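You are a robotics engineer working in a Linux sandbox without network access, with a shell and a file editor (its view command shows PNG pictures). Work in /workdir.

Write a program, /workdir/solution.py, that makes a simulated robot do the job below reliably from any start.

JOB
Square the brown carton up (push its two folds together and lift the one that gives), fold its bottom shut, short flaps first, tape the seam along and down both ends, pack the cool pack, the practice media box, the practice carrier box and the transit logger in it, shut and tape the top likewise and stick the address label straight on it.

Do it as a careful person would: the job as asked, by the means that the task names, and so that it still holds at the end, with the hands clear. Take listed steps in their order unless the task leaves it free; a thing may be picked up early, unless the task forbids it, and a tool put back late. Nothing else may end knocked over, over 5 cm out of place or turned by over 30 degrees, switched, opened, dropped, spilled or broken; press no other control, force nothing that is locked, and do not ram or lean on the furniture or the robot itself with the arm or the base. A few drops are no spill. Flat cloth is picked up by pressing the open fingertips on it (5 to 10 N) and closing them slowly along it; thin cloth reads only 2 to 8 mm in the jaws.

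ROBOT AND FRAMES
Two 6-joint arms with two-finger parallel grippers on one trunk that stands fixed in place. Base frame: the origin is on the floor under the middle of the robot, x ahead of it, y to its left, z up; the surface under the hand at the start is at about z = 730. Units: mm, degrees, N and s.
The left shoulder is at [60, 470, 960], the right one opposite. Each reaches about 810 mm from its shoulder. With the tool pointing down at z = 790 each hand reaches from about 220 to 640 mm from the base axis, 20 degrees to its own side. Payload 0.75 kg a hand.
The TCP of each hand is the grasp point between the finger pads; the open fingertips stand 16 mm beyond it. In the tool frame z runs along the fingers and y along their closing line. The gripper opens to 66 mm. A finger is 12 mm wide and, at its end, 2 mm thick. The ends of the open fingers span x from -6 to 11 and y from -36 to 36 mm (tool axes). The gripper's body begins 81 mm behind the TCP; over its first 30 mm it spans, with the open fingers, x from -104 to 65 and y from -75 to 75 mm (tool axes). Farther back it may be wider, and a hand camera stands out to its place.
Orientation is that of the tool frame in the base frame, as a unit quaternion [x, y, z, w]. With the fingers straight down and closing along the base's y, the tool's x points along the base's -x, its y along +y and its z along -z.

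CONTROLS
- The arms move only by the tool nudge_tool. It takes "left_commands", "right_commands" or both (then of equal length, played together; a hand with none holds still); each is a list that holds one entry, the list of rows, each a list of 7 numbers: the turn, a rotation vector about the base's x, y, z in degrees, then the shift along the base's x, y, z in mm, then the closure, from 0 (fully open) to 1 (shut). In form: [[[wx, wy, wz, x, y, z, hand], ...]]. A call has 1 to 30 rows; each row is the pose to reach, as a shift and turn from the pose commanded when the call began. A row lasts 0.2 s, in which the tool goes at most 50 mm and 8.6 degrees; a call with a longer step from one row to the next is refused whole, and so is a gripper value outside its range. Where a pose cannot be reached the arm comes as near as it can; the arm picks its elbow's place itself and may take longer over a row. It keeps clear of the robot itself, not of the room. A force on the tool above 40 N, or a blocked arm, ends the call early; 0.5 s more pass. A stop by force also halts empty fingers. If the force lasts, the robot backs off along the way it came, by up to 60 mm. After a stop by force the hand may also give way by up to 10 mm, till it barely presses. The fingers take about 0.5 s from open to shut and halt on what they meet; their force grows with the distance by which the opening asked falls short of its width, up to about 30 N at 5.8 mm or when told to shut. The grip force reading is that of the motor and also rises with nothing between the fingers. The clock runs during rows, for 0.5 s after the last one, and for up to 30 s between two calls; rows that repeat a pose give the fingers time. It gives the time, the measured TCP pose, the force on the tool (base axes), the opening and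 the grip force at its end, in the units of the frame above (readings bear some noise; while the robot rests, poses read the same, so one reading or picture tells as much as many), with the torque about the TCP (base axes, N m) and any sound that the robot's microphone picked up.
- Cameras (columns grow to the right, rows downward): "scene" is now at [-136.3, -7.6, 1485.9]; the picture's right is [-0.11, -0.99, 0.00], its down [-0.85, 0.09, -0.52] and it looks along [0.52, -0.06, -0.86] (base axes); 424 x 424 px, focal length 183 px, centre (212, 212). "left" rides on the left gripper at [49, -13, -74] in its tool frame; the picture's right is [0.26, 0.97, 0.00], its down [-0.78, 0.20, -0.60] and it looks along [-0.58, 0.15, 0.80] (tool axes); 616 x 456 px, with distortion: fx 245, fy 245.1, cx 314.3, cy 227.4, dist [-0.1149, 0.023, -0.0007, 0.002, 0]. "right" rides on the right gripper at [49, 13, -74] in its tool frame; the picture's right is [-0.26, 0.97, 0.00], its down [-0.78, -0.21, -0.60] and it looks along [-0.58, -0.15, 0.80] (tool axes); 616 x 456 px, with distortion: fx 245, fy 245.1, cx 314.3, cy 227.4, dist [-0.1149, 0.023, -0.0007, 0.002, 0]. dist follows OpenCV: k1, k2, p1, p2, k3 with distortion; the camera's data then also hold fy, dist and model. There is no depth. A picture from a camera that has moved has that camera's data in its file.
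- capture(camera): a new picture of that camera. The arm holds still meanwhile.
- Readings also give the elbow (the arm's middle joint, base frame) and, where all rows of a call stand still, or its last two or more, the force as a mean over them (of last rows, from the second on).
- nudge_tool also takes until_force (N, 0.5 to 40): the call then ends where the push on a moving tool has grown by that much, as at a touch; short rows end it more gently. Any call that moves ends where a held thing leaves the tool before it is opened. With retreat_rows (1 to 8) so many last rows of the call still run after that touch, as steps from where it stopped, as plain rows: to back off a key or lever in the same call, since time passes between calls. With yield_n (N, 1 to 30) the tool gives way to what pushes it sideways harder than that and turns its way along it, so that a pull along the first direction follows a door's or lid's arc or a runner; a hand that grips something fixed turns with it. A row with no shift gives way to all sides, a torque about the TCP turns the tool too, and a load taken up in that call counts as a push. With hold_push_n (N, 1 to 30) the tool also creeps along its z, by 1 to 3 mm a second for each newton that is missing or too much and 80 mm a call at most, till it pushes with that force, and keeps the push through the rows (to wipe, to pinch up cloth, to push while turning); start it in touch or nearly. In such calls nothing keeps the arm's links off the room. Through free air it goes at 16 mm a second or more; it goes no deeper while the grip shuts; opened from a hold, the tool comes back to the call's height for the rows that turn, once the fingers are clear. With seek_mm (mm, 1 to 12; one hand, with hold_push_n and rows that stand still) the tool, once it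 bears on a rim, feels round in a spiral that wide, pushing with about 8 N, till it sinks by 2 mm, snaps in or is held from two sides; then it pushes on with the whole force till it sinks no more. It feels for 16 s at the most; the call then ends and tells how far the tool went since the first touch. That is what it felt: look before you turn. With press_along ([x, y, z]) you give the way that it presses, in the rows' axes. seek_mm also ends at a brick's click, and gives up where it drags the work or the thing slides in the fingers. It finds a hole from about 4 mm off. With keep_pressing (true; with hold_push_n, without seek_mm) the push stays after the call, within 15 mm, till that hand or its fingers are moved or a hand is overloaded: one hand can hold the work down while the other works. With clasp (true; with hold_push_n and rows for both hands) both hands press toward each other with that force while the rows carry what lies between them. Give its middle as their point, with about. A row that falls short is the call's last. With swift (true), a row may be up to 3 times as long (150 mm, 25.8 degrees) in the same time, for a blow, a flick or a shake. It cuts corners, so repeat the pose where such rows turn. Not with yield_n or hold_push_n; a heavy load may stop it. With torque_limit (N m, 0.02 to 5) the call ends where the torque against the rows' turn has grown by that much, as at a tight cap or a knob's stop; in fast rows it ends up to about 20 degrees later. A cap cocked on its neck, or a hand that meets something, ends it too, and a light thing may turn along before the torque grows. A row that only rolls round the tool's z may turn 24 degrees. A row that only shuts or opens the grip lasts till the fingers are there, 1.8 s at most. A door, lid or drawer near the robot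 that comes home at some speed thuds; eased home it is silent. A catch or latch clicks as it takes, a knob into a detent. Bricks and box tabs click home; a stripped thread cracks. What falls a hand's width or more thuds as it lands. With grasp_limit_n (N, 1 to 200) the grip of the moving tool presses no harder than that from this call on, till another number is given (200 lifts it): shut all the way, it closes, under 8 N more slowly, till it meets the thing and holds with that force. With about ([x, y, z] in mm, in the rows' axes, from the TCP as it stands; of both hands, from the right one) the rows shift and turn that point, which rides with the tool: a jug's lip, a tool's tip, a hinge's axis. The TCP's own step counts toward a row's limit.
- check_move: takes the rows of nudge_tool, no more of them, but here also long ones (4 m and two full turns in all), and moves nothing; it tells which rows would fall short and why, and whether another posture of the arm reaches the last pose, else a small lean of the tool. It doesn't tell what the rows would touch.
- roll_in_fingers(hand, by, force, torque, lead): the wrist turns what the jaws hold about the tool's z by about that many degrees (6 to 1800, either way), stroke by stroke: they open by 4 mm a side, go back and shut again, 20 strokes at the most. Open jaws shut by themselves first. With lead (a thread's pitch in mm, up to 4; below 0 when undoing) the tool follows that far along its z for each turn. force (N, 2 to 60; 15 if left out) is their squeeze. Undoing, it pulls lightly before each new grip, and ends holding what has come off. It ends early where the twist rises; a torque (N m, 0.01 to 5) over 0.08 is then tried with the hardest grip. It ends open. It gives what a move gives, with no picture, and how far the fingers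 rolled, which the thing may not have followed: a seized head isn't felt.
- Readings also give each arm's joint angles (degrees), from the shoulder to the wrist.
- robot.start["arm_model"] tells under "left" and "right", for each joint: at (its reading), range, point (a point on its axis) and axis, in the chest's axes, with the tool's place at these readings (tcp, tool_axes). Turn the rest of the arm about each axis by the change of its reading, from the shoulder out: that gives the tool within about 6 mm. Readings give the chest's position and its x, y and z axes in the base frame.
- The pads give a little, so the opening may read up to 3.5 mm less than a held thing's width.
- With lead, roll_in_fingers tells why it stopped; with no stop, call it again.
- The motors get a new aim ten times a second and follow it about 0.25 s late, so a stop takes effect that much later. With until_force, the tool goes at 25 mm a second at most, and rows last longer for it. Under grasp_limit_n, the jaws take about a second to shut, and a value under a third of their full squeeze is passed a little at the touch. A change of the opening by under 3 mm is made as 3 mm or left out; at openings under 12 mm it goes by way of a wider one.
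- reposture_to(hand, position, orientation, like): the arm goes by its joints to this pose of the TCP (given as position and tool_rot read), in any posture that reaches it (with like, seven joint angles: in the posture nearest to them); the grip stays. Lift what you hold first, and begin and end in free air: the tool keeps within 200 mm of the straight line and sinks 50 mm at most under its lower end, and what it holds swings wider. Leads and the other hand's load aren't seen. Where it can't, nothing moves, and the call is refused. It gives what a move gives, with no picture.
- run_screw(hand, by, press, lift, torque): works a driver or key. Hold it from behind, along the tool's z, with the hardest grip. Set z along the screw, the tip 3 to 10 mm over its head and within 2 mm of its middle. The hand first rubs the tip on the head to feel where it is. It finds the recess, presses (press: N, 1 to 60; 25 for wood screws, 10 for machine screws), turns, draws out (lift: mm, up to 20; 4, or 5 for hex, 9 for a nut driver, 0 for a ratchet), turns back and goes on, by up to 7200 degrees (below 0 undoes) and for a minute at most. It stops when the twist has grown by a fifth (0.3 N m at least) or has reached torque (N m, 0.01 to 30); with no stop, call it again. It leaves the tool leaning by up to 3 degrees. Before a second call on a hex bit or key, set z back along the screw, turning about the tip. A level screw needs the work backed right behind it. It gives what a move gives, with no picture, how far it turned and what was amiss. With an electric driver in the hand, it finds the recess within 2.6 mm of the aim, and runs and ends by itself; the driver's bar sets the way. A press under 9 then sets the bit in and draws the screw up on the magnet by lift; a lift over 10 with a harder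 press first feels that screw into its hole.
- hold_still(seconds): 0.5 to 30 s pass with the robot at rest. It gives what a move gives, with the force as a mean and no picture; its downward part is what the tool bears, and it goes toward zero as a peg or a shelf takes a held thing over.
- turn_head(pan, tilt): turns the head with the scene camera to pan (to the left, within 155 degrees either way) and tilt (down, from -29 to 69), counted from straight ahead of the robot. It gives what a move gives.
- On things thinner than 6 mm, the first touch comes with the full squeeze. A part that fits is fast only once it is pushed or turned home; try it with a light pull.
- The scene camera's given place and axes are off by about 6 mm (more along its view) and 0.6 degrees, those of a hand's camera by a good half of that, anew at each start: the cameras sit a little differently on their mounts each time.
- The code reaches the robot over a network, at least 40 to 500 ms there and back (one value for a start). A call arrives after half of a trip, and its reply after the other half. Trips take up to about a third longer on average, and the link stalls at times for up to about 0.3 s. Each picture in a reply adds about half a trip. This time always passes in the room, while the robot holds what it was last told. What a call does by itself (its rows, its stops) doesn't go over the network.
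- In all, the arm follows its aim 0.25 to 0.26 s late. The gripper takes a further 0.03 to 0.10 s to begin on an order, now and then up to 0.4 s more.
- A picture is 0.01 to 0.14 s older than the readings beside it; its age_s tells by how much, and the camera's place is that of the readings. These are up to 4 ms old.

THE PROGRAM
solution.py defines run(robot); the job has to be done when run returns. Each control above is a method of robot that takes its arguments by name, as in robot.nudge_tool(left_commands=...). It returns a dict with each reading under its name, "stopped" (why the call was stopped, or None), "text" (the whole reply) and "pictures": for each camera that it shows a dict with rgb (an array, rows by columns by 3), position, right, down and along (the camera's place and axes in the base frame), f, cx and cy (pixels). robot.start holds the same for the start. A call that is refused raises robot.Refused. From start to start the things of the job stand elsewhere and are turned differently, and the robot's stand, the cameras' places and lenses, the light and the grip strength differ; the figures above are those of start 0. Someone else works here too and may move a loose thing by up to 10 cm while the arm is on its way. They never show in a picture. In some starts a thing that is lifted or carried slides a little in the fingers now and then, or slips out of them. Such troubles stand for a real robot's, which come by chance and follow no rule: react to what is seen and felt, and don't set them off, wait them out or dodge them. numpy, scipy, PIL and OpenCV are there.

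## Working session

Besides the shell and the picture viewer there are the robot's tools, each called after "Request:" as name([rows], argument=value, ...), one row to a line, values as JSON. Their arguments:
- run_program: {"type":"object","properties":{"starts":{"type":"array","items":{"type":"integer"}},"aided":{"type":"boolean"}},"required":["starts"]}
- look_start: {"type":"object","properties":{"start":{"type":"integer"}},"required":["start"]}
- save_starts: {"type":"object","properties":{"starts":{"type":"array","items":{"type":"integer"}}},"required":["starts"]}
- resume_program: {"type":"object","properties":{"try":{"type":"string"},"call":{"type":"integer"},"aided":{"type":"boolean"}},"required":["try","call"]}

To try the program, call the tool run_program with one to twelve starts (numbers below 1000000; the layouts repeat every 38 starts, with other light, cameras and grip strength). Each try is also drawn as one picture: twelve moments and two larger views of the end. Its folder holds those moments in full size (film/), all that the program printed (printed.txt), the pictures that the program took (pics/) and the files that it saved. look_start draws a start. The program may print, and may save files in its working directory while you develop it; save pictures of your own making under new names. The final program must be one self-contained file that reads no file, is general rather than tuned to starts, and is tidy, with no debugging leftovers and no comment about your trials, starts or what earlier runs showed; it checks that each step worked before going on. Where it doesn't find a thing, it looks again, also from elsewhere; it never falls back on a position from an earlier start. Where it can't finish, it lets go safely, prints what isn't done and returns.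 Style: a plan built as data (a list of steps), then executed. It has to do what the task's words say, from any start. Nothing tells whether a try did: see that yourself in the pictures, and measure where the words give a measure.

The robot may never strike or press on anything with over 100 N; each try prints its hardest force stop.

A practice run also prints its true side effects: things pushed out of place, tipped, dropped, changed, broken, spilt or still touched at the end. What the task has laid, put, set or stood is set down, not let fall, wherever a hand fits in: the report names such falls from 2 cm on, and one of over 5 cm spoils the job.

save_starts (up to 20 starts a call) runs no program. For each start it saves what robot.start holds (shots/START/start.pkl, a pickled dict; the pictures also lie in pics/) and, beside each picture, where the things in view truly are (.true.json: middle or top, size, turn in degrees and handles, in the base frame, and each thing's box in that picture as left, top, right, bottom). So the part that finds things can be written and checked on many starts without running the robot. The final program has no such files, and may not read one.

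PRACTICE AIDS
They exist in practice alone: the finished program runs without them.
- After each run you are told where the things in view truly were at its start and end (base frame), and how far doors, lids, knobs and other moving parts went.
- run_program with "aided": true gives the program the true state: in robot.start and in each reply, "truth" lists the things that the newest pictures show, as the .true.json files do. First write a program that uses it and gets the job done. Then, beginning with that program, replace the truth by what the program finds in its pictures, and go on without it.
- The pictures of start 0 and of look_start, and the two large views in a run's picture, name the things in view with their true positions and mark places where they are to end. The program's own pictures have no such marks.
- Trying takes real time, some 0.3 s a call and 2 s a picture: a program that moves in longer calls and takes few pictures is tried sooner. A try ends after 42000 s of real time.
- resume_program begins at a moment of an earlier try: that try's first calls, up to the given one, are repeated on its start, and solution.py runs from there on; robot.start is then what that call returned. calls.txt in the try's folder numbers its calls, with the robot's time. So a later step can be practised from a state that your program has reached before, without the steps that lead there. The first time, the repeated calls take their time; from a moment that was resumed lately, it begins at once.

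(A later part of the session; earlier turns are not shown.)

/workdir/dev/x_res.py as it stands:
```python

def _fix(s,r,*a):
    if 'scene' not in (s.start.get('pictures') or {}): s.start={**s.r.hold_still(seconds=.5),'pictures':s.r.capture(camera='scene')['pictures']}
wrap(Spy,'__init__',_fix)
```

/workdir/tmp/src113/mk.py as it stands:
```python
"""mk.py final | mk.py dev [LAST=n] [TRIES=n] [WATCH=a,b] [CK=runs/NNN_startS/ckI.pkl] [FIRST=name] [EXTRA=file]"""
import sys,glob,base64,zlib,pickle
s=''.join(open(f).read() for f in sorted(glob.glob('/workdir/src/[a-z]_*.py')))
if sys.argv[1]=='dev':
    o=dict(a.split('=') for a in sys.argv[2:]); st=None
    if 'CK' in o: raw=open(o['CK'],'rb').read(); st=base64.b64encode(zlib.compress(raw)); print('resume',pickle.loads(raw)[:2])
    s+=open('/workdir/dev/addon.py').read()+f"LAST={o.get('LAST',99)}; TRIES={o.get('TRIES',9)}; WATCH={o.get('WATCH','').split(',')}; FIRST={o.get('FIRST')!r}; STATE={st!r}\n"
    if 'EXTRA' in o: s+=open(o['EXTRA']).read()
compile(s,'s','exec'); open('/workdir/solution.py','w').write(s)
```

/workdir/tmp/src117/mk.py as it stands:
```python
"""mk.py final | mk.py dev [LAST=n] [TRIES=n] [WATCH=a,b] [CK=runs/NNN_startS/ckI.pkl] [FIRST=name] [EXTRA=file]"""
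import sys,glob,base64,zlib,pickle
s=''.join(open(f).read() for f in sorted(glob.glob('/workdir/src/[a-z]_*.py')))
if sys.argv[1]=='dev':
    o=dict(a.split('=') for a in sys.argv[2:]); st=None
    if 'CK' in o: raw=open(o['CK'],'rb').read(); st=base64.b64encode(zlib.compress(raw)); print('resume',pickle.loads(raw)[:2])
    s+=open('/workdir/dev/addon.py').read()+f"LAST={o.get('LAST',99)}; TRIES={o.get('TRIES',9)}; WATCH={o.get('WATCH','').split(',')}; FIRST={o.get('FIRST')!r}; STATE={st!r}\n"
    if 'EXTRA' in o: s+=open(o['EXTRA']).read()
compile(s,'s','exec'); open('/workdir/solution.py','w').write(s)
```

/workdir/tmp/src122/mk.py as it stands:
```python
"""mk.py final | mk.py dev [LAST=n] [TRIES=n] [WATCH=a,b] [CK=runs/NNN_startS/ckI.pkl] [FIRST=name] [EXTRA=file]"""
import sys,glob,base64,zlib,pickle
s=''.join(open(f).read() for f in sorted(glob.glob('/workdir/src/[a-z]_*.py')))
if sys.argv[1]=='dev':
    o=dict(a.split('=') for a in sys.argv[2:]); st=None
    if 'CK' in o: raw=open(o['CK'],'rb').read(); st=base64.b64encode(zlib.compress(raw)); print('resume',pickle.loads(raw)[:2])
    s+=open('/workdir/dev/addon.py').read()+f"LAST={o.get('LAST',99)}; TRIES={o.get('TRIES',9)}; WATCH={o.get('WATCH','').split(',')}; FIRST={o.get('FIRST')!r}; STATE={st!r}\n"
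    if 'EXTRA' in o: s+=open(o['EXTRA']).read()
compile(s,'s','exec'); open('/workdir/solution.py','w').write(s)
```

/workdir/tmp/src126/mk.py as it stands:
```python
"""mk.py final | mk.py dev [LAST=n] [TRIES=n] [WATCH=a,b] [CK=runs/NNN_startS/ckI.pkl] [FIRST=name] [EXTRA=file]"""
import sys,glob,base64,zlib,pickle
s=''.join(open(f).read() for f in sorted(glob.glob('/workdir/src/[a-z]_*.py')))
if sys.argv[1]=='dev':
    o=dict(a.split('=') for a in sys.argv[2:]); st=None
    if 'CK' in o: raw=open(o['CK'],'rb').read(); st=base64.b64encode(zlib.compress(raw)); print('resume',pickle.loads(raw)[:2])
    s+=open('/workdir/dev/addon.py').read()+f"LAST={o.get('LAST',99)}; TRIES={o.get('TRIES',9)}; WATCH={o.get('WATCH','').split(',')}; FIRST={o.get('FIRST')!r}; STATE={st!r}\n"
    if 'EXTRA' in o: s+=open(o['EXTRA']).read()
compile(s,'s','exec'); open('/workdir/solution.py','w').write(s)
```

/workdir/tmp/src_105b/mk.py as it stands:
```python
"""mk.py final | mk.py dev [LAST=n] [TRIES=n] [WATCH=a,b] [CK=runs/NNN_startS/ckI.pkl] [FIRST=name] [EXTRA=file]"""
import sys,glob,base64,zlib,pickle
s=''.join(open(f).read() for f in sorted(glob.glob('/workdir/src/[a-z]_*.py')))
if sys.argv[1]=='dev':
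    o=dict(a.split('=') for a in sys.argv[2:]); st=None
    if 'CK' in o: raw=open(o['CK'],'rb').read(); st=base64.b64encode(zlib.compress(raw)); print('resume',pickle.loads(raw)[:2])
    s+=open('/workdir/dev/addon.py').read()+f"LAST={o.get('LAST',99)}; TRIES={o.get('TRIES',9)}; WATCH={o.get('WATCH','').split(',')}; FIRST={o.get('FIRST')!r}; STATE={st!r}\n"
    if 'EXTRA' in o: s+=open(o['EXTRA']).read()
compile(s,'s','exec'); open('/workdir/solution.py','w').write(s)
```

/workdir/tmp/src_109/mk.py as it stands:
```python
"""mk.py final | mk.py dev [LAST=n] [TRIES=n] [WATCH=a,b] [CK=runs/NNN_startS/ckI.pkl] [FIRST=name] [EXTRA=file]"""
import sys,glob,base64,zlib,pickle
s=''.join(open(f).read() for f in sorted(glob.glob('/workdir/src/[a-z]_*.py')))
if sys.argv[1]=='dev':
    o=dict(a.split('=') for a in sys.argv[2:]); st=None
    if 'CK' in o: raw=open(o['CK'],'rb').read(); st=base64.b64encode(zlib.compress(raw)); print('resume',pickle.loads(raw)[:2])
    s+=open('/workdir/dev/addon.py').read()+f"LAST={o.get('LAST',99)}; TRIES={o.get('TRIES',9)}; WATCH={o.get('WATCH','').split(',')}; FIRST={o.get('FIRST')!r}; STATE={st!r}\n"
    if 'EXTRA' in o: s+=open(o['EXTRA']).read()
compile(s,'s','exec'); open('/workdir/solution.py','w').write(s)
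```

```bash
cd /workdir && python3 src/mk.py dev LAST=2 TRIES=5 EXTRA=dev/x_res.py
```

```text
(no output)
```

Request:
resume_program(try="126_start37", call=261, aided=true)

```text
start 37: the program ran to its end; ended at 679 s after 119 calls; force stops 0; side effects: none; picture: runs/130_start37/film.png
truly, at the start (base frame, mm): brown carton middle [325.0, -53.0, 732.0], turned -1.0 degrees; cool pack middle [315.0, 151.0, 742.0], turned 40.0 degrees; brown carton inside top [324.0, -98.0, 808.0], turned -1.0 degrees; practice media box middle [288.0, 334.0, 749.0], turned 33.0 degrees; practice carrier box middle [456.0, 153.0, 743.0], turned 1.0 degrees; transit logger middle [523.0, 295.0, 739.0], turned -35.0 degrees; address label middle [318.0, -597.0, 806.0], turned -101.0 degrees; brown carton left bottom flap middle [288.0, -137.0, 738.0], turned to 0.0 degrees (shut 90.0, open 0.0); brown carton front bottom flap middle [323.0, -142.0, 732.0], turned to 0.0 degrees (shut 90.0, open 0.0); brown carton left wall middle [290.0, -52.0, 738.0], turned to 2.0 degrees (shut 90.0, open 0.0); brown carton left top flap middle [292.0, 33.0, 738.0], turned to 0.0 degrees (shut 90.0, open 0.0); brown carton front top flap middle [327.0, 36.0, 732.0], turned to 0.0 degrees (shut 90.0, open 0.0); brown carton back bottom flap middle [473.0, -146.0, 741.0], turned to 0.0 degrees (shut 90.0, open 0.0); brown carton back wall middle [475.0, -57.0, 741.0], turned to 178.0 degrees (shut 90.0, open 0.0); brown carton back top flap middle [477.0, 32.0, 741.0], turned to 0.0 degrees (shut 90.0, open 0.0); blue tape gun middle [376.0, -351.0, 759.0], turned -1.0 degrees
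truly, at the end (base frame, mm): brown carton middle [396.0, 87.0, 732.0], turned -96.0 degrees; cool pack middle [530.0, 393.0, 742.0], turned -180.0 degrees; practice media box middle [387.0, 365.0, 749.0], turned 0.0 degrees; practice carrier box middle [451.0, 264.0, 743.0], turned 89.0 degrees; transit logger middle [523.0, 295.0, 739.0], turned -35.0 degrees; address label middle [318.0, -597.0, 806.0], turned -101.0 degrees; brown carton right wall middle [382.0, -34.0, 808.0], turned to 82.0 degrees (shut 90.0, open 0.0); brown carton right bottom flap middle [298.0, -25.0, 808.0], turned to 0.1 degrees (shut 90.0, open 0.0); brown carton right top flap middle [467.0, -44.0, 808.0], turned to 0.0 degrees (shut 90.0, open 0.0); brown carton back wall middle [393.0, 67.0, 884.0], turned to 98.0 degrees (shut 90.0, open 0.0); brown carton left wall middle [407.0, 188.0, 808.0], turned to 82.0 degrees (shut 90.0, open 0.0); brown carton back bottom flap middle [305.0, 76.0, 884.0], turned to -0.2 degrees (shut 90.0, open 0.0); brown carton back top flap middle [482.0, 57.0, 884.0], turned to 0.4 degrees (shut 90.0, open 0.0); brown carton left bottom flap middle [323.0, 197.0, 808.0], turned to 0.2 degrees (shut 90.0, open 0.0); brown carton left top flap middle [491.0, 179.0, 808.0], turned to 0.1 degrees (shut 90.0, open 0.0); blue tape gun middle [376.0, -351.0, 759.0], turned -1.0 degrees
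truly, parts that move: brown carton left bottom flap turns from 90 (shut) to 0 (open) degrees: 0 at the start, 0 to 0.2 on the way, 0.2 at the end; brown carton front bottom flap turns from 90 (shut) to 0 (open) degrees: 0 at the start, 0 to 0.7 on the way, 0.6 at the end; brown carton left wall turns from 90 (shut) to 0 (open) degrees: 2 at the start, 2 to 135 on the way, 82 at the end; brown carton left top flap turns from 90 (shut) to 0 (open) degrees: 0 at the start, 0 to 0.1 on the way, 0.1 at the end; brown carton front top flap turns from 90 (shut) to 0 (open) degrees: 0 at the start, 0 to 0.2 on the way, 0.2 at the end; brown carton back bottom flap turns from 90 (shut) to 0 (open) degrees: 0 at the start, -0.2 to 0 on the way, -0.2 at the end; brown carton back wall turns from 90 (shut) to 0 (open) degrees: 178 at the start, 45 to 178 on the way, 98 at the end; brown carton back top flap turns from 90 (shut) to 0 (open) degrees: 0 at the start, 0 to 0.5 on the way, 0.4 at the end
```

```bash
cd /workdir && r=$(ls -dt runs/*_start37 | head -1); echo $r; grep -nE "slide_flat|above|flat carton|!!|SHORT|STOP|let_go" $r/log.txt | cut -c1-160 | head -40
```

```text
runs/130_start37
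9:frame 0.45374819282336903 [ 3.8 -2.   0. ] flat carton[399 -115 -180][-2 1] tape gun[291 -368 0][3 -1] dress label[326 -596 -11][0 0] cool pack[329 231 178][-
10:== 1 open the flat carton call 26 clock 507 12:32:37
27:45 544 t slide_flat:1341 l[6 -167 86]e[2 0 1] r[4 40 87]e[0 -1 2]  
28:  find flat carton [400 -118 -180] T[402 -116 181 2 0]
29:49 548 m slide_flat:1347 l[6 -168 28]e[1 -1 0] r[5 40 29]e[0 -1 1]  
30:50 550 m slide_flat:1348 l[6 -168 15]e[1 -1 5] r[5 43 14]e[0 2 4]F[-7 -6 21]  
31:52 559 m slide_flat:1349 l[101 -58 15]e[-1 3 5] r[-107 -63 15]e[-1 -4 5]  
32:53 561 m slide_flat:1350 l[103 -63 81]e[1 -2 -4] r[-106 -58 84]e[0 1 -1]  
33:  find flat carton [463 -53 -90]
34:57 568 t above:1336 l[354 367 250]e[-2 2 -1] r[353 -476 250]e[-2 -2 0]  
35:58 573 t slide_flat:1341 l[-34 50 87]e[1 2 2] r[43 -159 85]e[-1 1 0]  
36:  find flat carton [462 -53 -89]
37:62 577 m slide_flat:1347 l[-35 48 30]e[0 0 2] r[44 -158 30]e[0 2 2]  
38:63 578 m slide_flat:1348 l[-34 48 15]e[1 0 5] r[45 -159 14]e[1 1 4]  
39:65 588 m slide_flat:1349 l[-129 -98 15]e[-4 7 5] r[84 -31 14]e[-1 -1 4]  
40:66 590 m slide_flat:1350 l[-126 -106 84]e[-1 -2 -1] r[87 -30 85]e[2 0 0]  
41:  find flat carton [390 25 -5] T[392 25 -6 2 0]
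42:70 596 t slide_flat:1341 l[-3 76 85]e[1 -2 0] r[7 -131 85]e[2 -1 0]  
43:  find flat carton [389 26 -5] T[392 25 -6 2 0]
45:  find flat carton [390 26 -5] T[392 25 -6 2 0]
47:  find flat carton [390 27 -5] T[392 25 -6 2 0]
```

```bash
cd /workdir && python3 src/mk.py final && cp solution.py tmp/final131.py && rm -rf tmp/src131 && cp -r src tmp/src131 && wc solution.py && awk 'length>140' solution.py | wc -l; ls -d runs/*_start3[0-9][0-9] 2>/dev/null
```

```text
  2300  13450 108705 solution.py
0
```

Request:
run_program(starts=[304,305,308,309,311,313,315,318,320,322,324,341], aided=false)

```text
start 304: the program ran to its end; ended at 1040 s after 680 calls; force stops 0; side effects: none; picture: runs/131_start304/film.png
truly, at the start (base frame, mm): brown carton middle [492.0, 32.0, 732.0], turned -122.0 degrees; cool pack middle [496.0, 266.0, 742.0], turned -81.0 degrees; brown carton inside top [454.0, 56.0, 808.0], turned -122.0 degrees; practice media box middle [362.0, 320.0, 749.0], turned 135.0 degrees; practice carrier box middle [357.0, 445.0, 743.0], turned -161.0 degrees; transit logger middle [515.0, 377.0, 739.0], turned 26.0 degrees; address label middle [343.0, -519.0, 806.0], turned -62.0 degrees; brown carton back bottom flap middle [337.0, -47.0, 741.0], turned to 0.0 degrees (shut 90.0, open 0.0); brown carton back wall middle [412.0, -95.0, 741.0], turned to 178.0 degrees (shut 90.0, open 0.0); brown carton back top flap middle [487.0, -142.0, 741.0], turned to 0.0 degrees (shut 90.0, open 0.0); brown carton left bottom flap middle [439.0, 107.0, 738.0], turned to 0.0 degrees (shut 90.0, open 0.0); brown carton front bottom flap middle [417.0, 79.0, 732.0], turned to 0.0 degrees (shut 90.0, open 0.0); brown carton left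 wall middle [511.0, 61.0, 738.0], turned to 2.0 degrees (shut 90.0, open 0.0); brown carton front top flap middle [567.0, -16.0, 732.0], turned to 0.0 degrees (shut 90.0, open 0.0); brown carton left top flap middle [583.0, 16.0, 738.0], turned to 0.0 degrees (shut 90.0, open 0.0); blue tape gun middle [487.0, -341.0, 759.0], turned 5.0 degrees
truly, at the end (base frame, mm): brown carton middle [488.0, -90.0, 782.0], turned -69.0 degrees; address label middle [409.0, -130.0, 835.0], turned 22.0 degrees; label feeder middle [366.0, -507.0, 767.0], turned -62.0 degrees; blue tape gun middle [489.0, -342.0, 759.0], turned 4.0 degrees; brown carton right top flap middle [442.0, -189.0, 829.0], turned to 90.0 degrees (shut 90.0, open 0.0); brown carton right wall middle [457.0, -224.0, 782.0], turned to 87.8 degrees (shut 90.0, open 0.0); brown carton back top flap middle [382.0, -136.0, 833.0], turned to 90.3 degrees (shut 90.0, open 0.0); brown carton back wall middle [346.0, -149.0, 782.0], turned to 92.2 degrees (shut 90.0, open 0.0); brown carton front top flap middle [452.0, -103.0, 833.0], turned to 90.3 degrees (shut 90.0, open 0.0); brown carton left wall middle [377.0, -15.0, 782.0], turned to 87.8 degrees (shut 90.0, open 0.0); brown carton left top flap middle [392.0, -50.0, 829.0], turned to 90.0 degrees (shut 90.0, open 0.0)
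truly, parts that move: brown carton back bottom flap turns from 90 (shut) to 0 (open) degrees: 0 at the start, 0 to 90.3 on the way, 90 at the end; brown carton back wall turns from 90 (shut) to 0 (open) degrees: 178 at the start, 45 to 178 on the way, 92.2 at the end; brown carton back top flap turns from 90 (shut) to 0 (open) degrees: 0 at the start, -29.3 to 90.3 on the way, 90.3 at the end; brown carton left bottom flap turns from 90 (shut) to 0 (open) degrees: 0 at the start, 0 to 108.3 on the way, 89.7 at the end; brown carton front bottom flap turns from 90 (shut) to 0 (open) degrees: 0 at the start, 0 to 90.3 on the way, 90 at the end; brown carton left wall turns from 90 (shut) to 0 (open) degrees: 2 at the start, 2 to 135 on the way, 87.8 at the end; brown carton front top flap turns from 90 (shut) to 0 (open) degrees: 0 at the start, -43.1 to 90.3 on the way, 90.3 at the end; brown carton left top flap turns from 90 (shut) to 0 (open) degrees: 0 at the start, 0 to 109.9 on the way, 90 at the end
Done.

start 305: the program ran to its end; ended at 1054 s after 738 calls; force stops 0; side effects: none; picture: runs/131_start305/film.png
truly, at the start (base frame, mm): brown carton middle [344.0, 5.0, 732.0], turned -74.0 degrees; cool pack middle [331.0, 243.0, 742.0], turned 36.0 degrees; brown carton inside top [301.0, -8.0, 808.0], turned -74.0 degrees; practice media box middle [375.0, 427.0, 749.0], turned 167.0 degrees; practice carrier box middle [465.0, 217.0, 743.0], turned 173.0 degrees; transit logger middle [586.0, 330.0, 739.0], turned -126.0 degrees; address label middle [384.0, -530.0, 806.0], turned -83.0 degrees; brown carton back wall middle [386.0, -139.0, 741.0], turned to 178.0 degrees (shut 90.0, open 0.0); brown carton back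 bottom flap middle [301.0, -164.0, 741.0], turned to 0.0 degrees (shut 90.0, open 0.0); brown carton back top flap middle [472.0, -114.0, 741.0], turned to 0.0 degrees (shut 90.0, open 0.0); brown carton front bottom flap middle [259.0, -20.0, 732.0], turned to 0.0 degrees (shut 90.0, open 0.0); brown carton left wall middle [334.0, 39.0, 738.0], turned to 2.0 degrees (shut 90.0, open 0.0); brown carton left bottom flap middle [253.0, 15.0, 738.0], turned to 0.0 degrees (shut 90.0, open 0.0); brown carton left top flap middle [416.0, 63.0, 738.0], turned to 0.0 degrees (shut 90.0, open 0.0); brown carton front top flap middle [429.0, 30.0, 732.0], turned to 0.0 degrees (shut 90.0, open 0.0); blue tape gun middle [426.0, -329.0, 759.0], turned 20.0 degrees
truly, at the end (base frame, mm): brown carton middle [500.0, -77.0, 782.0], turned -67.0 degrees; address label middle [410.0, -112.0, 835.0], turned 23.0 degrees; label feeder middle [410.0, -527.0, 767.0], turned -83.0 degrees; blue tape gun middle [434.0, -329.0, 759.0], turned 20.0 degrees; brown carton right top flap middle [459.0, -178.0, 829.0], turned to 89.9 degrees (shut 90.0, open 0.0); brown carton right wall middle [475.0, -213.0, 782.0], turned to 88.2 degrees (shut 90.0, open 0.0); brown carton back top flap middle [396.0, -127.0, 833.0], turned to 90.2 degrees (shut 90.0, open 0.0); brown carton back wall middle [361.0, -143.0, 782.0], turned to 91.8 degrees (shut 90.0, open 0.0); brown carton front top flap middle [465.0, -93.0, 833.0], turned to 90.2 degrees (shut 90.0, open 0.0); brown carton left wall middle [386.0, -7.0, 782.0], turned to 88.2 degrees (shut 90.0, open 0.0); brown carton left top flap middle [402.0, -42.0, 829.0], turned to 89.9 degrees (shut 90.0, open 0.0)
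truly, parts that move: brown carton back wall turns from 90 (shut) to 0 (open) degrees: 178 at the start, 45 to 178 on the way, 91.8 at the end; brown carton back bottom flap turns from 90 (shut) to 0 (open) degrees: 0 at the start, -0.3 to 90.3 on the way, 90 at the end; brown carton back top flap turns from 90 (shut) to 0 (open) degrees: 0 at the start, -31.5 to 90.3 on the way, 90.2 at the end; brown carton front bottom flap turns from 90 (shut) to 0 (open) degrees: 0 at the start, 0 to 90.3 on the way, 90 at the end; brown carton left wall turns from 90 (shut) to 0 (open) degrees: 2 at the start, 2 to 135 on the way, 88.2 at the end; brown carton left bottom flap turns from 90 (shut) to 0 (open) degrees: 0 at the start, 0 to 108.2 on the way, 89.7 at the end; brown carton left top flap turns from 90 (shut) to 0 (open) degrees: 0 at the start, 0 to 109.1 on the way, 89.9 at the end; brown carton front top flap turns from 90 (shut) to 0 (open) degrees: 0 at the start, -40.7 to 90.3 on the way, 90.2 at the end
pack the cool pack: stopped in row 5 (left hand): the held thing left the tool
Done.

start 308: the program ran to its end; ended at 1207 s after 708 calls; force stops 0; side effects: none; picture: runs/131_start308/film.png
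truly, at the start (base frame, mm): brown carton middle [361.0, -67.0, 732.0], turned -65.0 degrees; cool pack middle [531.0, 209.0, 742.0], turned 166.0 degrees; brown carton inside top [320.0, -85.0, 808.0], turned -65.0 degrees; practice media box middle [310.0, 238.0, 749.0], turned -97.0 degrees; practice carrier box middle [313.0, 119.0, 743.0], turned -5.0 degrees; transit logger middle [442.0, 319.0, 739.0], turned 2.0 degrees; address label middle [398.0, -625.0, 806.0], turned -56.0 degrees; brown carton front bottom flap middle [280.0, -104.0, 732.0], turned to 0.0 degrees (shut 90.0, open 0.0); brown carton left bottom flap middle [269.0, -70.0, 738.0], turned to 0.0 degrees (shut 90.0, open 0.0); brown carton back bottom flap middle [343.0, -240.0, 741.0], turned to 0.0 degrees (shut 90.0, open 0.0); brown carton left wall middle [346.0, -35.0, 738.0], turned to 2.0 degrees (shut 90.0, open 0.0); brown carton back wall middle [423.0, -203.0, 741.0], turned to 178.0 degrees (shut 90.0, open 0.0); brown carton front top flap middle [442.0, -30.0, 732.0], turned to 0.0 degrees (shut 90.0, open 0.0); brown carton left top flap middle [423.0, 1.0, 738.0], turned to 0.0 degrees (shut 90.0, open 0.0); brown carton back top flap middle [504.0, -166.0, 741.0], turned to 0.0 degrees (shut 90.0, open 0.0); blue tape gun middle [455.0, -434.0, 759.0], turned 0.0 degrees
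truly, at the end (base frame, mm): brown carton middle [489.0, -75.0, 782.0], turned -66.0 degrees; address label middle [408.0, -117.0, 835.0], turned 25.0 degrees; blue tape gun middle [460.0, -436.0, 759.0], turned 1.0 degrees; label feeder middle [420.0, -610.0, 767.0], turned -56.0 degrees; brown carton right top flap middle [450.0, -175.0, 829.0], turned to 89.9 degrees (shut 90.0, open 0.0); brown carton right wall middle [465.0, -209.0, 782.0], turned to 89.7 degrees (shut 90.0, open 0.0); brown carton back top flap middle [384.0, -124.0, 833.0], turned to 90.3 degrees (shut 90.0, open 0.0); brown carton back wall middle [349.0, -139.0, 782.0], turned to 90.3 degrees (shut 90.0, open 0.0); brown carton front top flap middle [454.0, -91.0, 833.0], turned to 90.2 degrees (shut 90.0, open 0.0); brown carton left wall middle [373.0, -5.0, 782.0], turned to 89.7 degrees (shut 90.0, open 0.0); brown carton left top flap middle [389.0, -40.0, 829.0], turned to 89.9 degrees (shut 90.0, open 0.0)
truly, parts that move: brown carton front bottom flap turns from 90 (shut) to 0 (open) degrees: 0 at the start, 0 to 90.3 on the way, 90 at the end; brown carton left bottom flap turns from 90 (shut) to 0 (open) degrees: 0 at the start, 0 to 109.4 on the way, 89.7 at the end; brown carton back bottom flap turns from 90 (shut) to 0 (open) degrees: 0 at the start, 0 to 90.3 on the way, 90 at the end; brown carton left wall turns from 90 (shut) to 0 (open) degrees: 2 at the start, 2 to 135 on the way, 89.7 at the end; brown carton back wall turns from 90 (shut) to 0 (open) degrees: 178 at the start, 45 to 178 on the way, 90.3 at the end; brown carton front top flap turns from 90 (shut) to 0 (open) degrees: 0 at the start, -41.1 to 90.3 on the way, 90.2 at the end; brown carton left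 top flap turns from 90 (shut) to 0 (open) degrees: 0 at the start, 0 to 110.1 on the way, 89.9 at the end; brown carton back top flap turns from 90 (shut) to 0 (open) degrees: 0 at the start, -28.7 to 90.3 on the way, 90.3 at the end
Done.

start 309: the program ran to its end; ended at 1231 s after 783 calls; force stops 0; side effects: none; picture: runs/131_start309/film.png
truly, at the start (base frame, mm): brown carton middle [395.0, 20.0, 732.0], turned -128.0 degrees; cool pack middle [336.0, 263.0, 742.0], turned 77.0 degrees; brown carton inside top [360.0, 47.0, 808.0], turned -128.0 degrees; practice media box middle [299.0, 378.0, 749.0], turned -179.0 degrees; practice carrier box middle [446.0, 400.0, 743.0], turned 143.0 degrees; transit logger middle [549.0, 200.0, 739.0], turned 53.0 degrees; address label middle [340.0, -515.0, 806.0], turned -71.0 degrees; brown carton back wall middle [304.0, -99.0, 741.0], turned to 178.0 degrees (shut 90.0, open 0.0); brown carton back top flap middle [374.0, -153.0, 741.0], turned to 0.0 degrees (shut 90.0, open 0.0); brown carton back bottom flap middle [233.0, -45.0, 741.0], turned to 0.0 degrees (shut 90.0, open 0.0); brown carton front top flap middle [466.0, -35.0, 732.0], turned to 0.0 degrees (shut 90.0, open 0.0); brown carton left wall middle [417.0, 47.0, 738.0], turned to 2.0 degrees (shut 90.0, open 0.0); brown carton left top flap middle [484.0, -4.0, 738.0], turned to 0.0 degrees (shut 90.0, open 0.0); brown carton front bottom flap middle [325.0, 74.0, 732.0], turned to 0.0 degrees (shut 90.0, open 0.0); brown carton left bottom flap middle [349.0, 99.0, 738.0], turned to 0.0 degrees (shut 90.0, open 0.0); blue tape gun middle [441.0, -334.0, 759.0], turned 3.0 degrees
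truly, at the end (base frame, mm): brown carton middle [492.0, -84.0, 782.0], turned -67.0 degrees; address label middle [406.0, -121.0, 835.0], turned 24.0 degrees; label feeder middle [365.0, -506.0, 767.0], turned -71.0 degrees; blue tape gun middle [451.0, -339.0, 759.0], turned 4.0 degrees; brown carton right top flap middle [450.0, -183.0, 829.0], turned to 89.9 degrees (shut 90.0, open 0.0); brown carton right wall middle [466.0, -218.0, 782.0], turned to 89.2 degrees (shut 90.0, open 0.0); brown carton back top flap middle [387.0, -132.0, 833.0], turned to 90.3 degrees (shut 90.0, open 0.0); brown carton back wall middle [352.0, -146.0, 782.0], turned to 90.8 degrees (shut 90.0, open 0.0); brown carton front top flap middle [457.0, -99.0, 833.0], turned to 90.2 degrees (shut 90.0, open 0.0); brown carton left wall middle [378.0, -13.0, 782.0], turned to 89.2 degrees (shut 90.0, open 0.0); brown carton left top flap middle [394.0, -48.0, 829.0], turned to 89.9 degrees (shut 90.0, open 0.0)
truly, parts that move: brown carton back wall turns from 90 (shut) to 0 (open) degrees: 178 at the start, 45 to 178 on the way, 90.8 at the end; brown carton back top flap turns from 90 (shut) to 0 (open) degrees: 0 at the start, -34.2 to 90.3 on the way, 90.3 at the end; brown carton back bottom flap turns from 90 (shut) to 0 (open) degrees: 0 at the start, 0 to 90.3 on the way, 90 at the end; brown carton front top flap turns from 90 (shut) to 0 (open) degrees: 0 at the start, -39.6 to 90.3 on the way, 90.2 at the end; brown carton left wall turns from 90 (shut) to 0 (open) degrees: 2 at the start, 2 to 135 on the way, 89.2 at the end; brown carton left top flap turns from 90 (shut) to 0 (open) degrees: 0 at the start, 0 to 108.9 on the way, 89.9 at the end; brown carton front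 bottom flap turns from 90 (shut) to 0 (open) degrees: 0 at the start, 0 to 90.3 on the way, 90 at the end; brown carton left bottom flap turns from 90 (shut) to 0 (open) degrees: 0 at the start, 0 to 108.3 on the way, 89.7 at the end
open the flat carton: the carton has stayed flat
Done.

start 311: the program ran to its end; ended at 1163 s after 721 calls; force stops 0; side effects: none; picture: runs/131_start311/film.png
truly, at the start (base frame, mm): brown carton middle [372.0, -43.0, 732.0], turned -71.0 degrees; cool pack middle [378.0, 202.0, 742.0], turned -176.0 degrees; brown carton inside top [330.0, -57.0, 808.0], turned -71.0 degrees; practice media box middle [381.0, 320.0, 749.0], turned 180.0 degrees; practice carrier box middle [560.0, 77.0, 743.0], turned 175.0 degrees; transit logger middle [506.0, 422.0, 739.0], turned -51.0 degrees; address label middle [382.0, -541.0, 806.0], turned -91.0 degrees; brown carton left bottom flap middle [280.0, -36.0, 738.0], turned to 0.0 degrees (shut 90.0, open 0.0); brown carton front bottom flap middle [288.0, -71.0, 732.0], turned to 0.0 degrees (shut 90.0, open 0.0); brown carton left top flap middle [441.0, 18.0, 738.0], turned to 0.0 degrees (shut 90.0, open 0.0); brown carton left wall middle [361.0, -9.0, 738.0], turned to 2.0 degrees (shut 90.0, open 0.0); brown carton back bottom flap middle [335.0, -213.0, 741.0], turned to 0.0 degrees (shut 90.0, open 0.0); brown carton front top flap middle [456.0, -14.0, 732.0], turned to 0.0 degrees (shut 90.0, open 0.0); brown carton back wall middle [420.0, -185.0, 741.0], turned to 178.0 degrees (shut 90.0, open 0.0); brown carton back top flap middle [504.0, -156.0, 741.0], turned to 0.0 degrees (shut 90.0, open 0.0)
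truly, at the end (base frame, mm): brown carton middle [496.0, -85.0, 782.0], turned -68.0 degrees; address label middle [414.0, -121.0, 835.0], turned 21.0 degrees; label feeder middle [408.0, -542.0, 767.0], turned -91.0 degrees; blue tape gun middle [460.0, -376.0, 759.0], turned 2.0 degrees; brown carton right top flap middle [452.0, -182.0, 829.0], turned to 90.0 degrees (shut 90.0, open 0.0); brown carton right wall middle [466.0, -217.0, 782.0], turned to 89.8 degrees (shut 90.0, open 0.0); brown carton back top flap middle [389.0, -128.0, 833.0], turned to 90.3 degrees (shut 90.0, open 0.0); brown carton back wall middle [353.0, -142.0, 782.0], turned to 90.2 degrees (shut 90.0, open 0.0); brown carton front top flap middle [460.0, -99.0, 833.0], turned to 90.2 degrees (shut 90.0, open 0.0); brown carton left wall middle [383.0, -10.0, 782.0], turned to 89.8 degrees (shut 90.0, open 0.0); brown carton left top flap middle [397.0, -45.0, 829.0], turned to 90.0 degrees (shut 90.0, open 0.0)
truly, parts that move: brown carton left bottom flap turns from 90 (shut) to 0 (open) degrees: 0 at the start, 0 to 108.6 on the way, 89.7 at the end; brown carton front bottom flap turns from 90 (shut) to 0 (open) degrees: 0 at the start, 0 to 90.3 on the way, 90 at the end; brown carton left top flap turns from 90 (shut) to 0 (open) degrees: 0 at the start, 0 to 108.7 on the way, 90 at the end; brown carton left wall turns from 90 (shut) to 0 (open) degrees: 2 at the start, 2 to 135 on the way, 89.8 at the end; brown carton back bottom flap turns from 90 (shut) to 0 (open) degrees: 0 at the start, -0.1 to 90.3 on the way, 90 at the end; brown carton front top flap turns from 90 (shut) to 0 (open) degrees: 0 at the start, -41.8 to 90.3 on the way, 90.2 at the end; brown carton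 back wall turns from 90 (shut) to 0 (open) degrees: 178 at the start, 45 to 178 on the way, 90.2 at the end; brown carton back top flap turns from 90 (shut) to 0 (open) degrees: 0 at the start, -30.4 to 90.3 on the way, 90.3 at the end
Done.

start 313: the program ran to its end; ended at 1076 s after 738 calls; force stops 0; side effects: none; picture: runs/131_start313/film.png
truly, at the start (base frame, mm): brown carton middle [435.0, -31.0, 732.0], turned -120.0 degrees; cool pack middle [320.0, 210.0, 742.0], turned -83.0 degrees; brown carton inside top [396.0, -8.0, 808.0], turned -120.0 degrees; practice media box middle [487.0, 405.0, 749.0], turned -81.0 degrees; practice carrier box middle [431.0, 213.0, 743.0], turned -57.0 degrees; transit logger middle [633.0, 275.0, 739.0], turned -65.0 degrees; address label middle [419.0, -577.0, 806.0], turned -114.0 degrees; brown carton back bottom flap middle [283.0, -116.0, 741.0], turned to 0.0 degrees (shut 90.0, open 0.0); brown carton back wall middle [360.0, -160.0, 741.0], turned to 178.0 degrees (shut 90.0, open 0.0); brown carton left bottom flap middle [379.0, 42.0, 738.0], turned to 0.0 degrees (shut 90.0, open 0.0); brown carton front bottom flap middle [358.0, 14.0, 732.0], turned to 0.0 degrees (shut 90.0, open 0.0); brown carton back top flap middle [437.0, -205.0, 741.0], turned to 0.0 degrees (shut 90.0, open 0.0); brown carton left wall middle [453.0, 0.0, 738.0], turned to 2.0 degrees (shut 90.0, open 0.0); brown carton front top flap middle [512.0, -75.0, 732.0], turned to 0.0 degrees (shut 90.0, open 0.0); brown carton left top flap middle [526.0, -43.0, 738.0], turned to 0.0 degrees (shut 90.0, open 0.0); blue tape gun middle [473.0, -366.0, 759.0], turned 24.0 degrees
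truly, at the end (base frame, mm): brown carton middle [490.0, -84.0, 782.0], turned -67.0 degrees; address label middle [411.0, -113.0, 835.0], turned 24.0 degrees; label feeder middle [443.0, -588.0, 767.0], turned -114.0 degrees; blue tape gun middle [476.0, -368.0, 759.0], turned 24.0 degrees; brown carton right top flap middle [448.0, -183.0, 829.0], turned to 90.0 degrees (shut 90.0, open 0.0); brown carton right wall middle [464.0, -218.0, 782.0], turned to 88.9 degrees (shut 90.0, open 0.0); brown carton back top flap middle [384.0, -132.0, 833.0], turned to 90.3 degrees (shut 90.0, open 0.0); brown carton back wall middle [349.0, -147.0, 782.0], turned to 91.1 degrees (shut 90.0, open 0.0); brown carton front top flap middle [454.0, -99.0, 833.0], turned to 90.3 degrees (shut 90.0, open 0.0); brown carton left wall middle [375.0, -13.0, 782.0], turned to 88.9 degrees (shut 90.0, open 0.0); brown carton left top flap middle [391.0, -47.0, 829.0], turned to 90.0 degrees (shut 90.0, open 0.0)
truly, parts that move: brown carton back bottom flap turns from 90 (shut) to 0 (open) degrees: 0 at the start, 0 to 90.3 on the way, 90 at the end; brown carton back wall turns from 90 (shut) to 0 (open) degrees: 178 at the start, 45 to 178 on the way, 91.1 at the end; brown carton left bottom flap turns from 90 (shut) to 0 (open) degrees: 0 at the start, 0 to 108.6 on the way, 89.7 at the end; brown carton front bottom flap turns from 90 (shut) to 0 (open) degrees: 0 at the start, 0 to 90.3 on the way, 90 at the end; brown carton back top flap turns from 90 (shut) to 0 (open) degrees: 0 at the start, -31.1 to 90.3 on the way, 90.3 at the end; brown carton left wall turns from 90 (shut) to 0 (open) degrees: 2 at the start, 2 to 135 on the way, 88.9 at the end; brown carton front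 top flap turns from 90 (shut) to 0 (open) degrees: 0 at the start, -43 to 90.3 on the way, 90.3 at the end; brown carton left top flap turns from 90 (shut) to 0 (open) degrees: 0 at the start, 0 to 109.2 on the way, 90 at the end
open the flat carton: the carton has stayed flat
Done.

start 315: the program ran to its end; ended at 1102 s after 734 calls; force stops 0; side effects: none; picture: runs/131_start315/film.png
truly, at the start (base frame, mm): brown carton middle [478.0, 42.0, 732.0], turned -100.0 degrees; cool pack middle [552.0, 251.0, 742.0], turned -129.0 degrees; brown carton inside top [434.0, 50.0, 808.0], turned -100.0 degrees; practice media box middle [282.0, 371.0, 749.0], turned 99.0 degrees; practice carrier box middle [327.0, 278.0, 743.0], turned -9.0 degrees; transit logger middle [401.0, 369.0, 739.0], turned -120.0 degrees; address label middle [375.0, -485.0, 806.0], turned -90.0 degrees; brown carton back bottom flap middle [364.0, -90.0, 741.0], turned to 0.0 degrees (shut 90.0, open 0.0); brown carton back wall middle [452.0, -106.0, 741.0], turned to 178.0 degrees (shut 90.0, open 0.0); brown carton front bottom flap middle [391.0, 57.0, 732.0], turned to 0.0 degrees (shut 90.0, open 0.0); brown carton left bottom flap middle [401.0, 91.0, 738.0], turned to 0.0 degrees (shut 90.0, open 0.0); brown carton back top flap middle [539.0, -121.0, 741.0], turned to 0.0 degrees (shut 90.0, open 0.0); brown carton left wall middle [484.0, 76.0, 738.0], turned to 2.0 degrees (shut 90.0, open 0.0); blue tape gun middle [444.0, -341.0, 759.0], turned 10.0 degrees; brown carton front top flap middle [565.0, 26.0, 732.0], turned to 0.0 degrees (shut 90.0, open 0.0); brown carton left top flap middle [568.0, 61.0, 738.0], turned to 0.0 degrees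 (shut 90.0, open 0.0)
truly, at the end (base frame, mm): brown carton middle [492.0, -83.0, 782.0], turned -68.0 degrees; address label middle [410.0, -116.0, 835.0], turned 22.0 degrees; label feeder middle [401.0, -485.0, 767.0], turned -90.0 degrees; blue tape gun middle [453.0, -349.0, 759.0], turned 5.0 degrees; brown carton right top flap middle [449.0, -182.0, 829.0], turned to 90.0 degrees (shut 90.0, open 0.0); brown carton right wall middle [464.0, -217.0, 782.0], turned to 88.5 degrees (shut 90.0, open 0.0); brown carton back top flap middle [387.0, -130.0, 833.0], turned to 90.3 degrees (shut 90.0, open 0.0); brown carton back wall middle [352.0, -145.0, 782.0], turned to 91.5 degrees (shut 90.0, open 0.0); brown carton front top flap middle [457.0, -97.0, 833.0], turned to 90.3 degrees (shut 90.0, open 0.0); brown carton left wall middle [379.0, -10.0, 782.0], turned to 88.5 degrees (shut 90.0, open 0.0); brown carton left top flap middle [395.0, -45.0, 829.0], turned to 90.0 degrees (shut 90.0, open 0.0)
truly, parts that move: brown carton back bottom flap turns from 90 (shut) to 0 (open) degrees: 0 at the start, 0 to 90.3 on the way, 90 at the end; brown carton back wall turns from 90 (shut) to 0 (open) degrees: 178 at the start, 45 to 178 on the way, 91.5 at the end; brown carton front bottom flap turns from 90 (shut) to 0 (open) degrees: 0 at the start, 0 to 90.3 on the way, 90 at the end; brown carton left bottom flap turns from 90 (shut) to 0 (open) degrees: 0 at the start, 0 to 108.5 on the way, 89.7 at the end; brown carton back top flap turns from 90 (shut) to 0 (open) degrees: 0 at the start, -34 to 90.3 on the way, 90.3 at the end; brown carton left wall turns from 90 (shut) to 0 (open) degrees: 2 at the start, 2 to 135 on the way, 88.5 at the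 end; brown carton front top flap turns from 90 (shut) to 0 (open) degrees: 0 at the start, -41.8 to 90.3 on the way, 90.3 at the end; brown carton left top flap turns from 90 (shut) to 0 (open) degrees: 0 at the start, 0 to 110.7 on the way, 90 at the end
Done.

start 318: the program ran to its end; ended at 1114 s after 706 calls; force stops 0; side effects: none; picture: runs/131_start318/film.png
truly, at the start (base frame, mm): brown carton middle [463.0, -82.0, 732.0], turned -86.0 degrees; cool pack middle [310.0, 312.0, 742.0], turned -128.0 degrees; brown carton inside top [418.0, -85.0, 808.0], turned -86.0 degrees; practice media box middle [458.0, 332.0, 749.0], turned -142.0 degrees; practice carrier box middle [512.0, 125.0, 743.0], turned -79.0 degrees; transit logger middle [331.0, 84.0, 739.0], turned 100.0 degrees; address label middle [426.0, -641.0, 806.0], turned -54.0 degrees; brown carton back bottom flap middle [384.0, -237.0, 741.0], turned to 0.0 degrees (shut 90.0, open 0.0); brown carton back wall middle [473.0, -231.0, 741.0], turned to 178.0 degrees (shut 90.0, open 0.0); brown carton left bottom flap middle [376.0, -52.0, 738.0], turned to 0.0 degrees (shut 90.0, open 0.0); brown carton back top flap middle [561.0, -226.0, 741.0], turned to 0.0 degrees (shut 90.0, open 0.0); blue tape gun middle [437.0, -417.0, 759.0], turned 10.0 degrees; brown carton front bottom flap middle [374.0, -88.0, 732.0], turned to 0.0 degrees (shut 90.0, open 0.0); brown carton left wall middle [461.0, -47.0, 738.0], turned to 2.0 degrees (shut 90.0, open 0.0); brown carton left top flap middle [545.0, -41.0, 738.0], turned to 0.0 degrees (shut 90.0, open 0.0); carton leaflet middle [744.0, -208.0, 863.0], turned -88.0 degrees
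truly, at the end (base frame, mm): brown carton middle [489.0, -84.0, 782.0], turned -68.0 degrees; address label middle [407.0, -123.0, 835.0], turned 24.0 degrees; blue tape gun middle [438.0, -416.0, 759.0], turned 9.0 degrees; label feeder middle [447.0, -626.0, 767.0], turned -54.0 degrees; brown carton right top flap middle [446.0, -184.0, 829.0], turned to 90.0 degrees (shut 90.0, open 0.0); brown carton right wall middle [462.0, -219.0, 782.0], turned to 88.1 degrees (shut 90.0, open 0.0); brown carton back top flap middle [385.0, -132.0, 833.0], turned to 90.3 degrees (shut 90.0, open 0.0); brown carton back wall middle [349.0, -147.0, 782.0], turned to 91.9 degrees (shut 90.0, open 0.0); brown carton front top flap middle [454.0, -98.0, 833.0], turned to 90.3 degrees (shut 90.0, open 0.0); brown carton left wall middle [377.0, -12.0, 782.0], turned to 88.1 degrees (shut 90.0, open 0.0); brown carton left top flap middle [392.0, -47.0, 829.0], turned to 90.0 degrees (shut 90.0, open 0.0)
truly, parts that move: brown carton back bottom flap turns from 90 (shut) to 0 (open) degrees: 0 at the start, 0 to 90.3 on the way, 90 at the end; brown carton back wall turns from 90 (shut) to 0 (open) degrees: 178 at the start, 45 to 178 on the way, 91.9 at the end; brown carton left bottom flap turns from 90 (shut) to 0 (open) degrees: 0 at the start, 0 to 108 on the way, 89.7 at the end; brown carton back top flap turns from 90 (shut) to 0 (open) degrees: 0 at the start, -31.2 to 90.3 on the way, 90.3 at the end; brown carton front bottom flap turns from 90 (shut) to 0 (open) degrees: 0 at the start, -0.1 to 90.3 on the way, 90 at the end; brown carton left wall turns from 90 (shut) to 0 (open) degrees: 2 at the start, 2 to 135 on the way, 88.1 at the end; brown carton left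 top flap turns from 90 (shut) to 0 (open) degrees: 0 at the start, 0 to 109.5 on the way, 90 at the end; brown carton front top flap turns from 90 (shut) to 0 (open) degrees: 0 at the start, -43.1 to 90.3 on the way, 90.3 at the end
Done.

start 320: the program ran to its end; ended at 618 s after 408 calls; force stops 5, the hardest at 40 N; side effects: none; picture: runs/131_start320/film.png
truly, at the start (base frame, mm): brown carton middle [370.0, -65.0, 732.0], turned -90.0 degrees; cool pack middle [404.0, 352.0, 742.0], turned 96.0 degrees; brown carton inside top [325.0, -65.0, 808.0], turned -90.0 degrees; practice media box middle [285.0, 332.0, 749.0], turned -175.0 degrees; practice carrier box middle [471.0, 323.0, 743.0], turned -92.0 degrees; transit logger middle [493.0, 140.0, 739.0], turned 63.0 degrees; address label middle [325.0, -585.0, 806.0], turned -90.0 degrees; brown carton back wall middle [370.0, -215.0, 741.0], turned to 178.0 degrees (shut 90.0, open 0.0); brown carton back top flap middle [459.0, -215.0, 741.0], turned to 0.0 degrees (shut 90.0, open 0.0); brown carton back bottom flap middle [281.0, -215.0, 741.0], turned to 0.0 degrees (shut 90.0, open 0.0); brown carton left wall middle [370.0, -30.0, 738.0], turned to 2.0 degrees (shut 90.0, open 0.0); brown carton front top flap middle [459.0, -65.0, 732.0], turned to 0.0 degrees (shut 90.0, open 0.0); brown carton front bottom flap middle [281.0, -65.0, 732.0], turned to 0.0 degrees (shut 90.0, open 0.0); brown carton left top flap middle [455.0, -30.0, 738.0], turned to 0.0 degrees (shut 90.0, open 0.0); brown carton left bottom flap middle [285.0, -30.0, 738.0], turned to 0.0 degrees (shut 90.0, open 0.0); blue tape gun middle [394.0, -441.0, 759.0], turned 10.0 degrees
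truly, at the end (base frame, mm): brown carton middle [415.0, -174.0, 856.0], turned -47.0 degrees; cool pack middle [404.0, 352.0, 742.0], turned 96.0 degrees; brown carton inside top [471.0, -121.0, 901.0], turned -47.0 degrees; practice media box middle [285.0, 332.0, 749.0], turned -175.0 degrees; practice carrier box middle [471.0, 323.0, 743.0], turned -92.0 degrees; transit logger middle [573.0, 346.0, 739.0], turned -90.0 degrees; address label middle [325.0, -585.0, 806.0], turned -90.0 degrees; brown carton right bottom flap middle [523.0, -176.0, 903.0], turned to 90.0 degrees (shut 90.0, open 0.0); brown carton right wall middle [548.0, -204.0, 856.0], turned to 88.6 degrees (shut 90.0, open 0.0); brown carton front bottom flap middle [442.0, -148.0, 907.0], turned to 90.2 degrees (shut 90.0, open 0.0); blue tape gun middle [395.0, -438.0, 759.0], turned 8.0 degrees; brown carton back bottom flap middle [501.0, -97.0, 907.0], turned to 90.3 degrees (shut 90.0, open 0.0); brown carton right top flap middle [548.0, -204.0, 772.0], turned to 0.2 degrees (shut 90.0, open 0.0); label feeder middle [351.0, -585.0, 767.0], turned -90.0 degrees; carton leaflet middle [739.0, -150.0, 863.0], turned -90.0 degrees; brown carton back wall middle [529.0, -71.0, 856.0], turned to 91.4 degrees (shut 90.0, open 0.0)
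truly, parts that move: brown carton back wall turns from 90 (shut) to 0 (open) degrees: 178 at the start, 45 to 178 on the way, 91.4 at the end; brown carton back top flap turns from 90 (shut) to 0 (open) degrees: 0 at the start, -0.9 to 2.6 on the way, -0.1 at the end; brown carton back bottom flap turns from 90 (shut) to 0 (open) degrees: 0 at the start, 0 to 90.3 on the way, 90.3 at the end; brown carton left wall turns from 90 (shut) to 0 (open) degrees: 2 at the start, 2 to 135 on the way, 88.6 at the end; brown carton front top flap turns from 90 (shut) to 0 (open) degrees: 0 at the start, -2.5 to 2.5 on the way, -0.2 at the end; brown carton front bottom flap turns from 90 (shut) to 0 (open) degrees: 0 at the start, 0 to 90.3 on the way, 90.2 at the end; brown carton left top flap turns from 90 (shut) to 0 (open) degrees: 0 at the start, 0 to 0 on the way, -0 at the end; brown carton left bottom flap turns from 90 (shut) to 0 (open) degrees: 0 at the start, 0 to 109.2 on the way, 90 at the end
bring the carton back if it has shifted: a pose was out of reach
bring the carton back if it has shifted: stopped in row 2 (right hand): the force on the tool passed its limit at 40 N
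letting go: stopped in row 30 (right hand): the force on the tool passed its limit at 40 N
bring the carton back if it has shifted: stopped in row 6 (right hand): the force on the tool passed its limit at 40 N
letting go: stopped in row 20 (right hand): the arm was blocked
letting go: stopped in row 7 (right hand): the force on the tool passed its limit at 40 N
letting go: a pose was out of reach
standing back: stopped in row 5 (right hand): the force on the tool passed its limit at 40 N
Not done: bring the carton back if it has shifted; turn the carton over; spread the top flaps; pack the cool pack; pack the practice media box; pack the practice carrier box; pack the transit logger; fold the short top flaps; fold the far top flap; fold the near top flap; tape the top; bring the carton back if it has shifted again; stick the address label on; smooth the label down; take the hands clear

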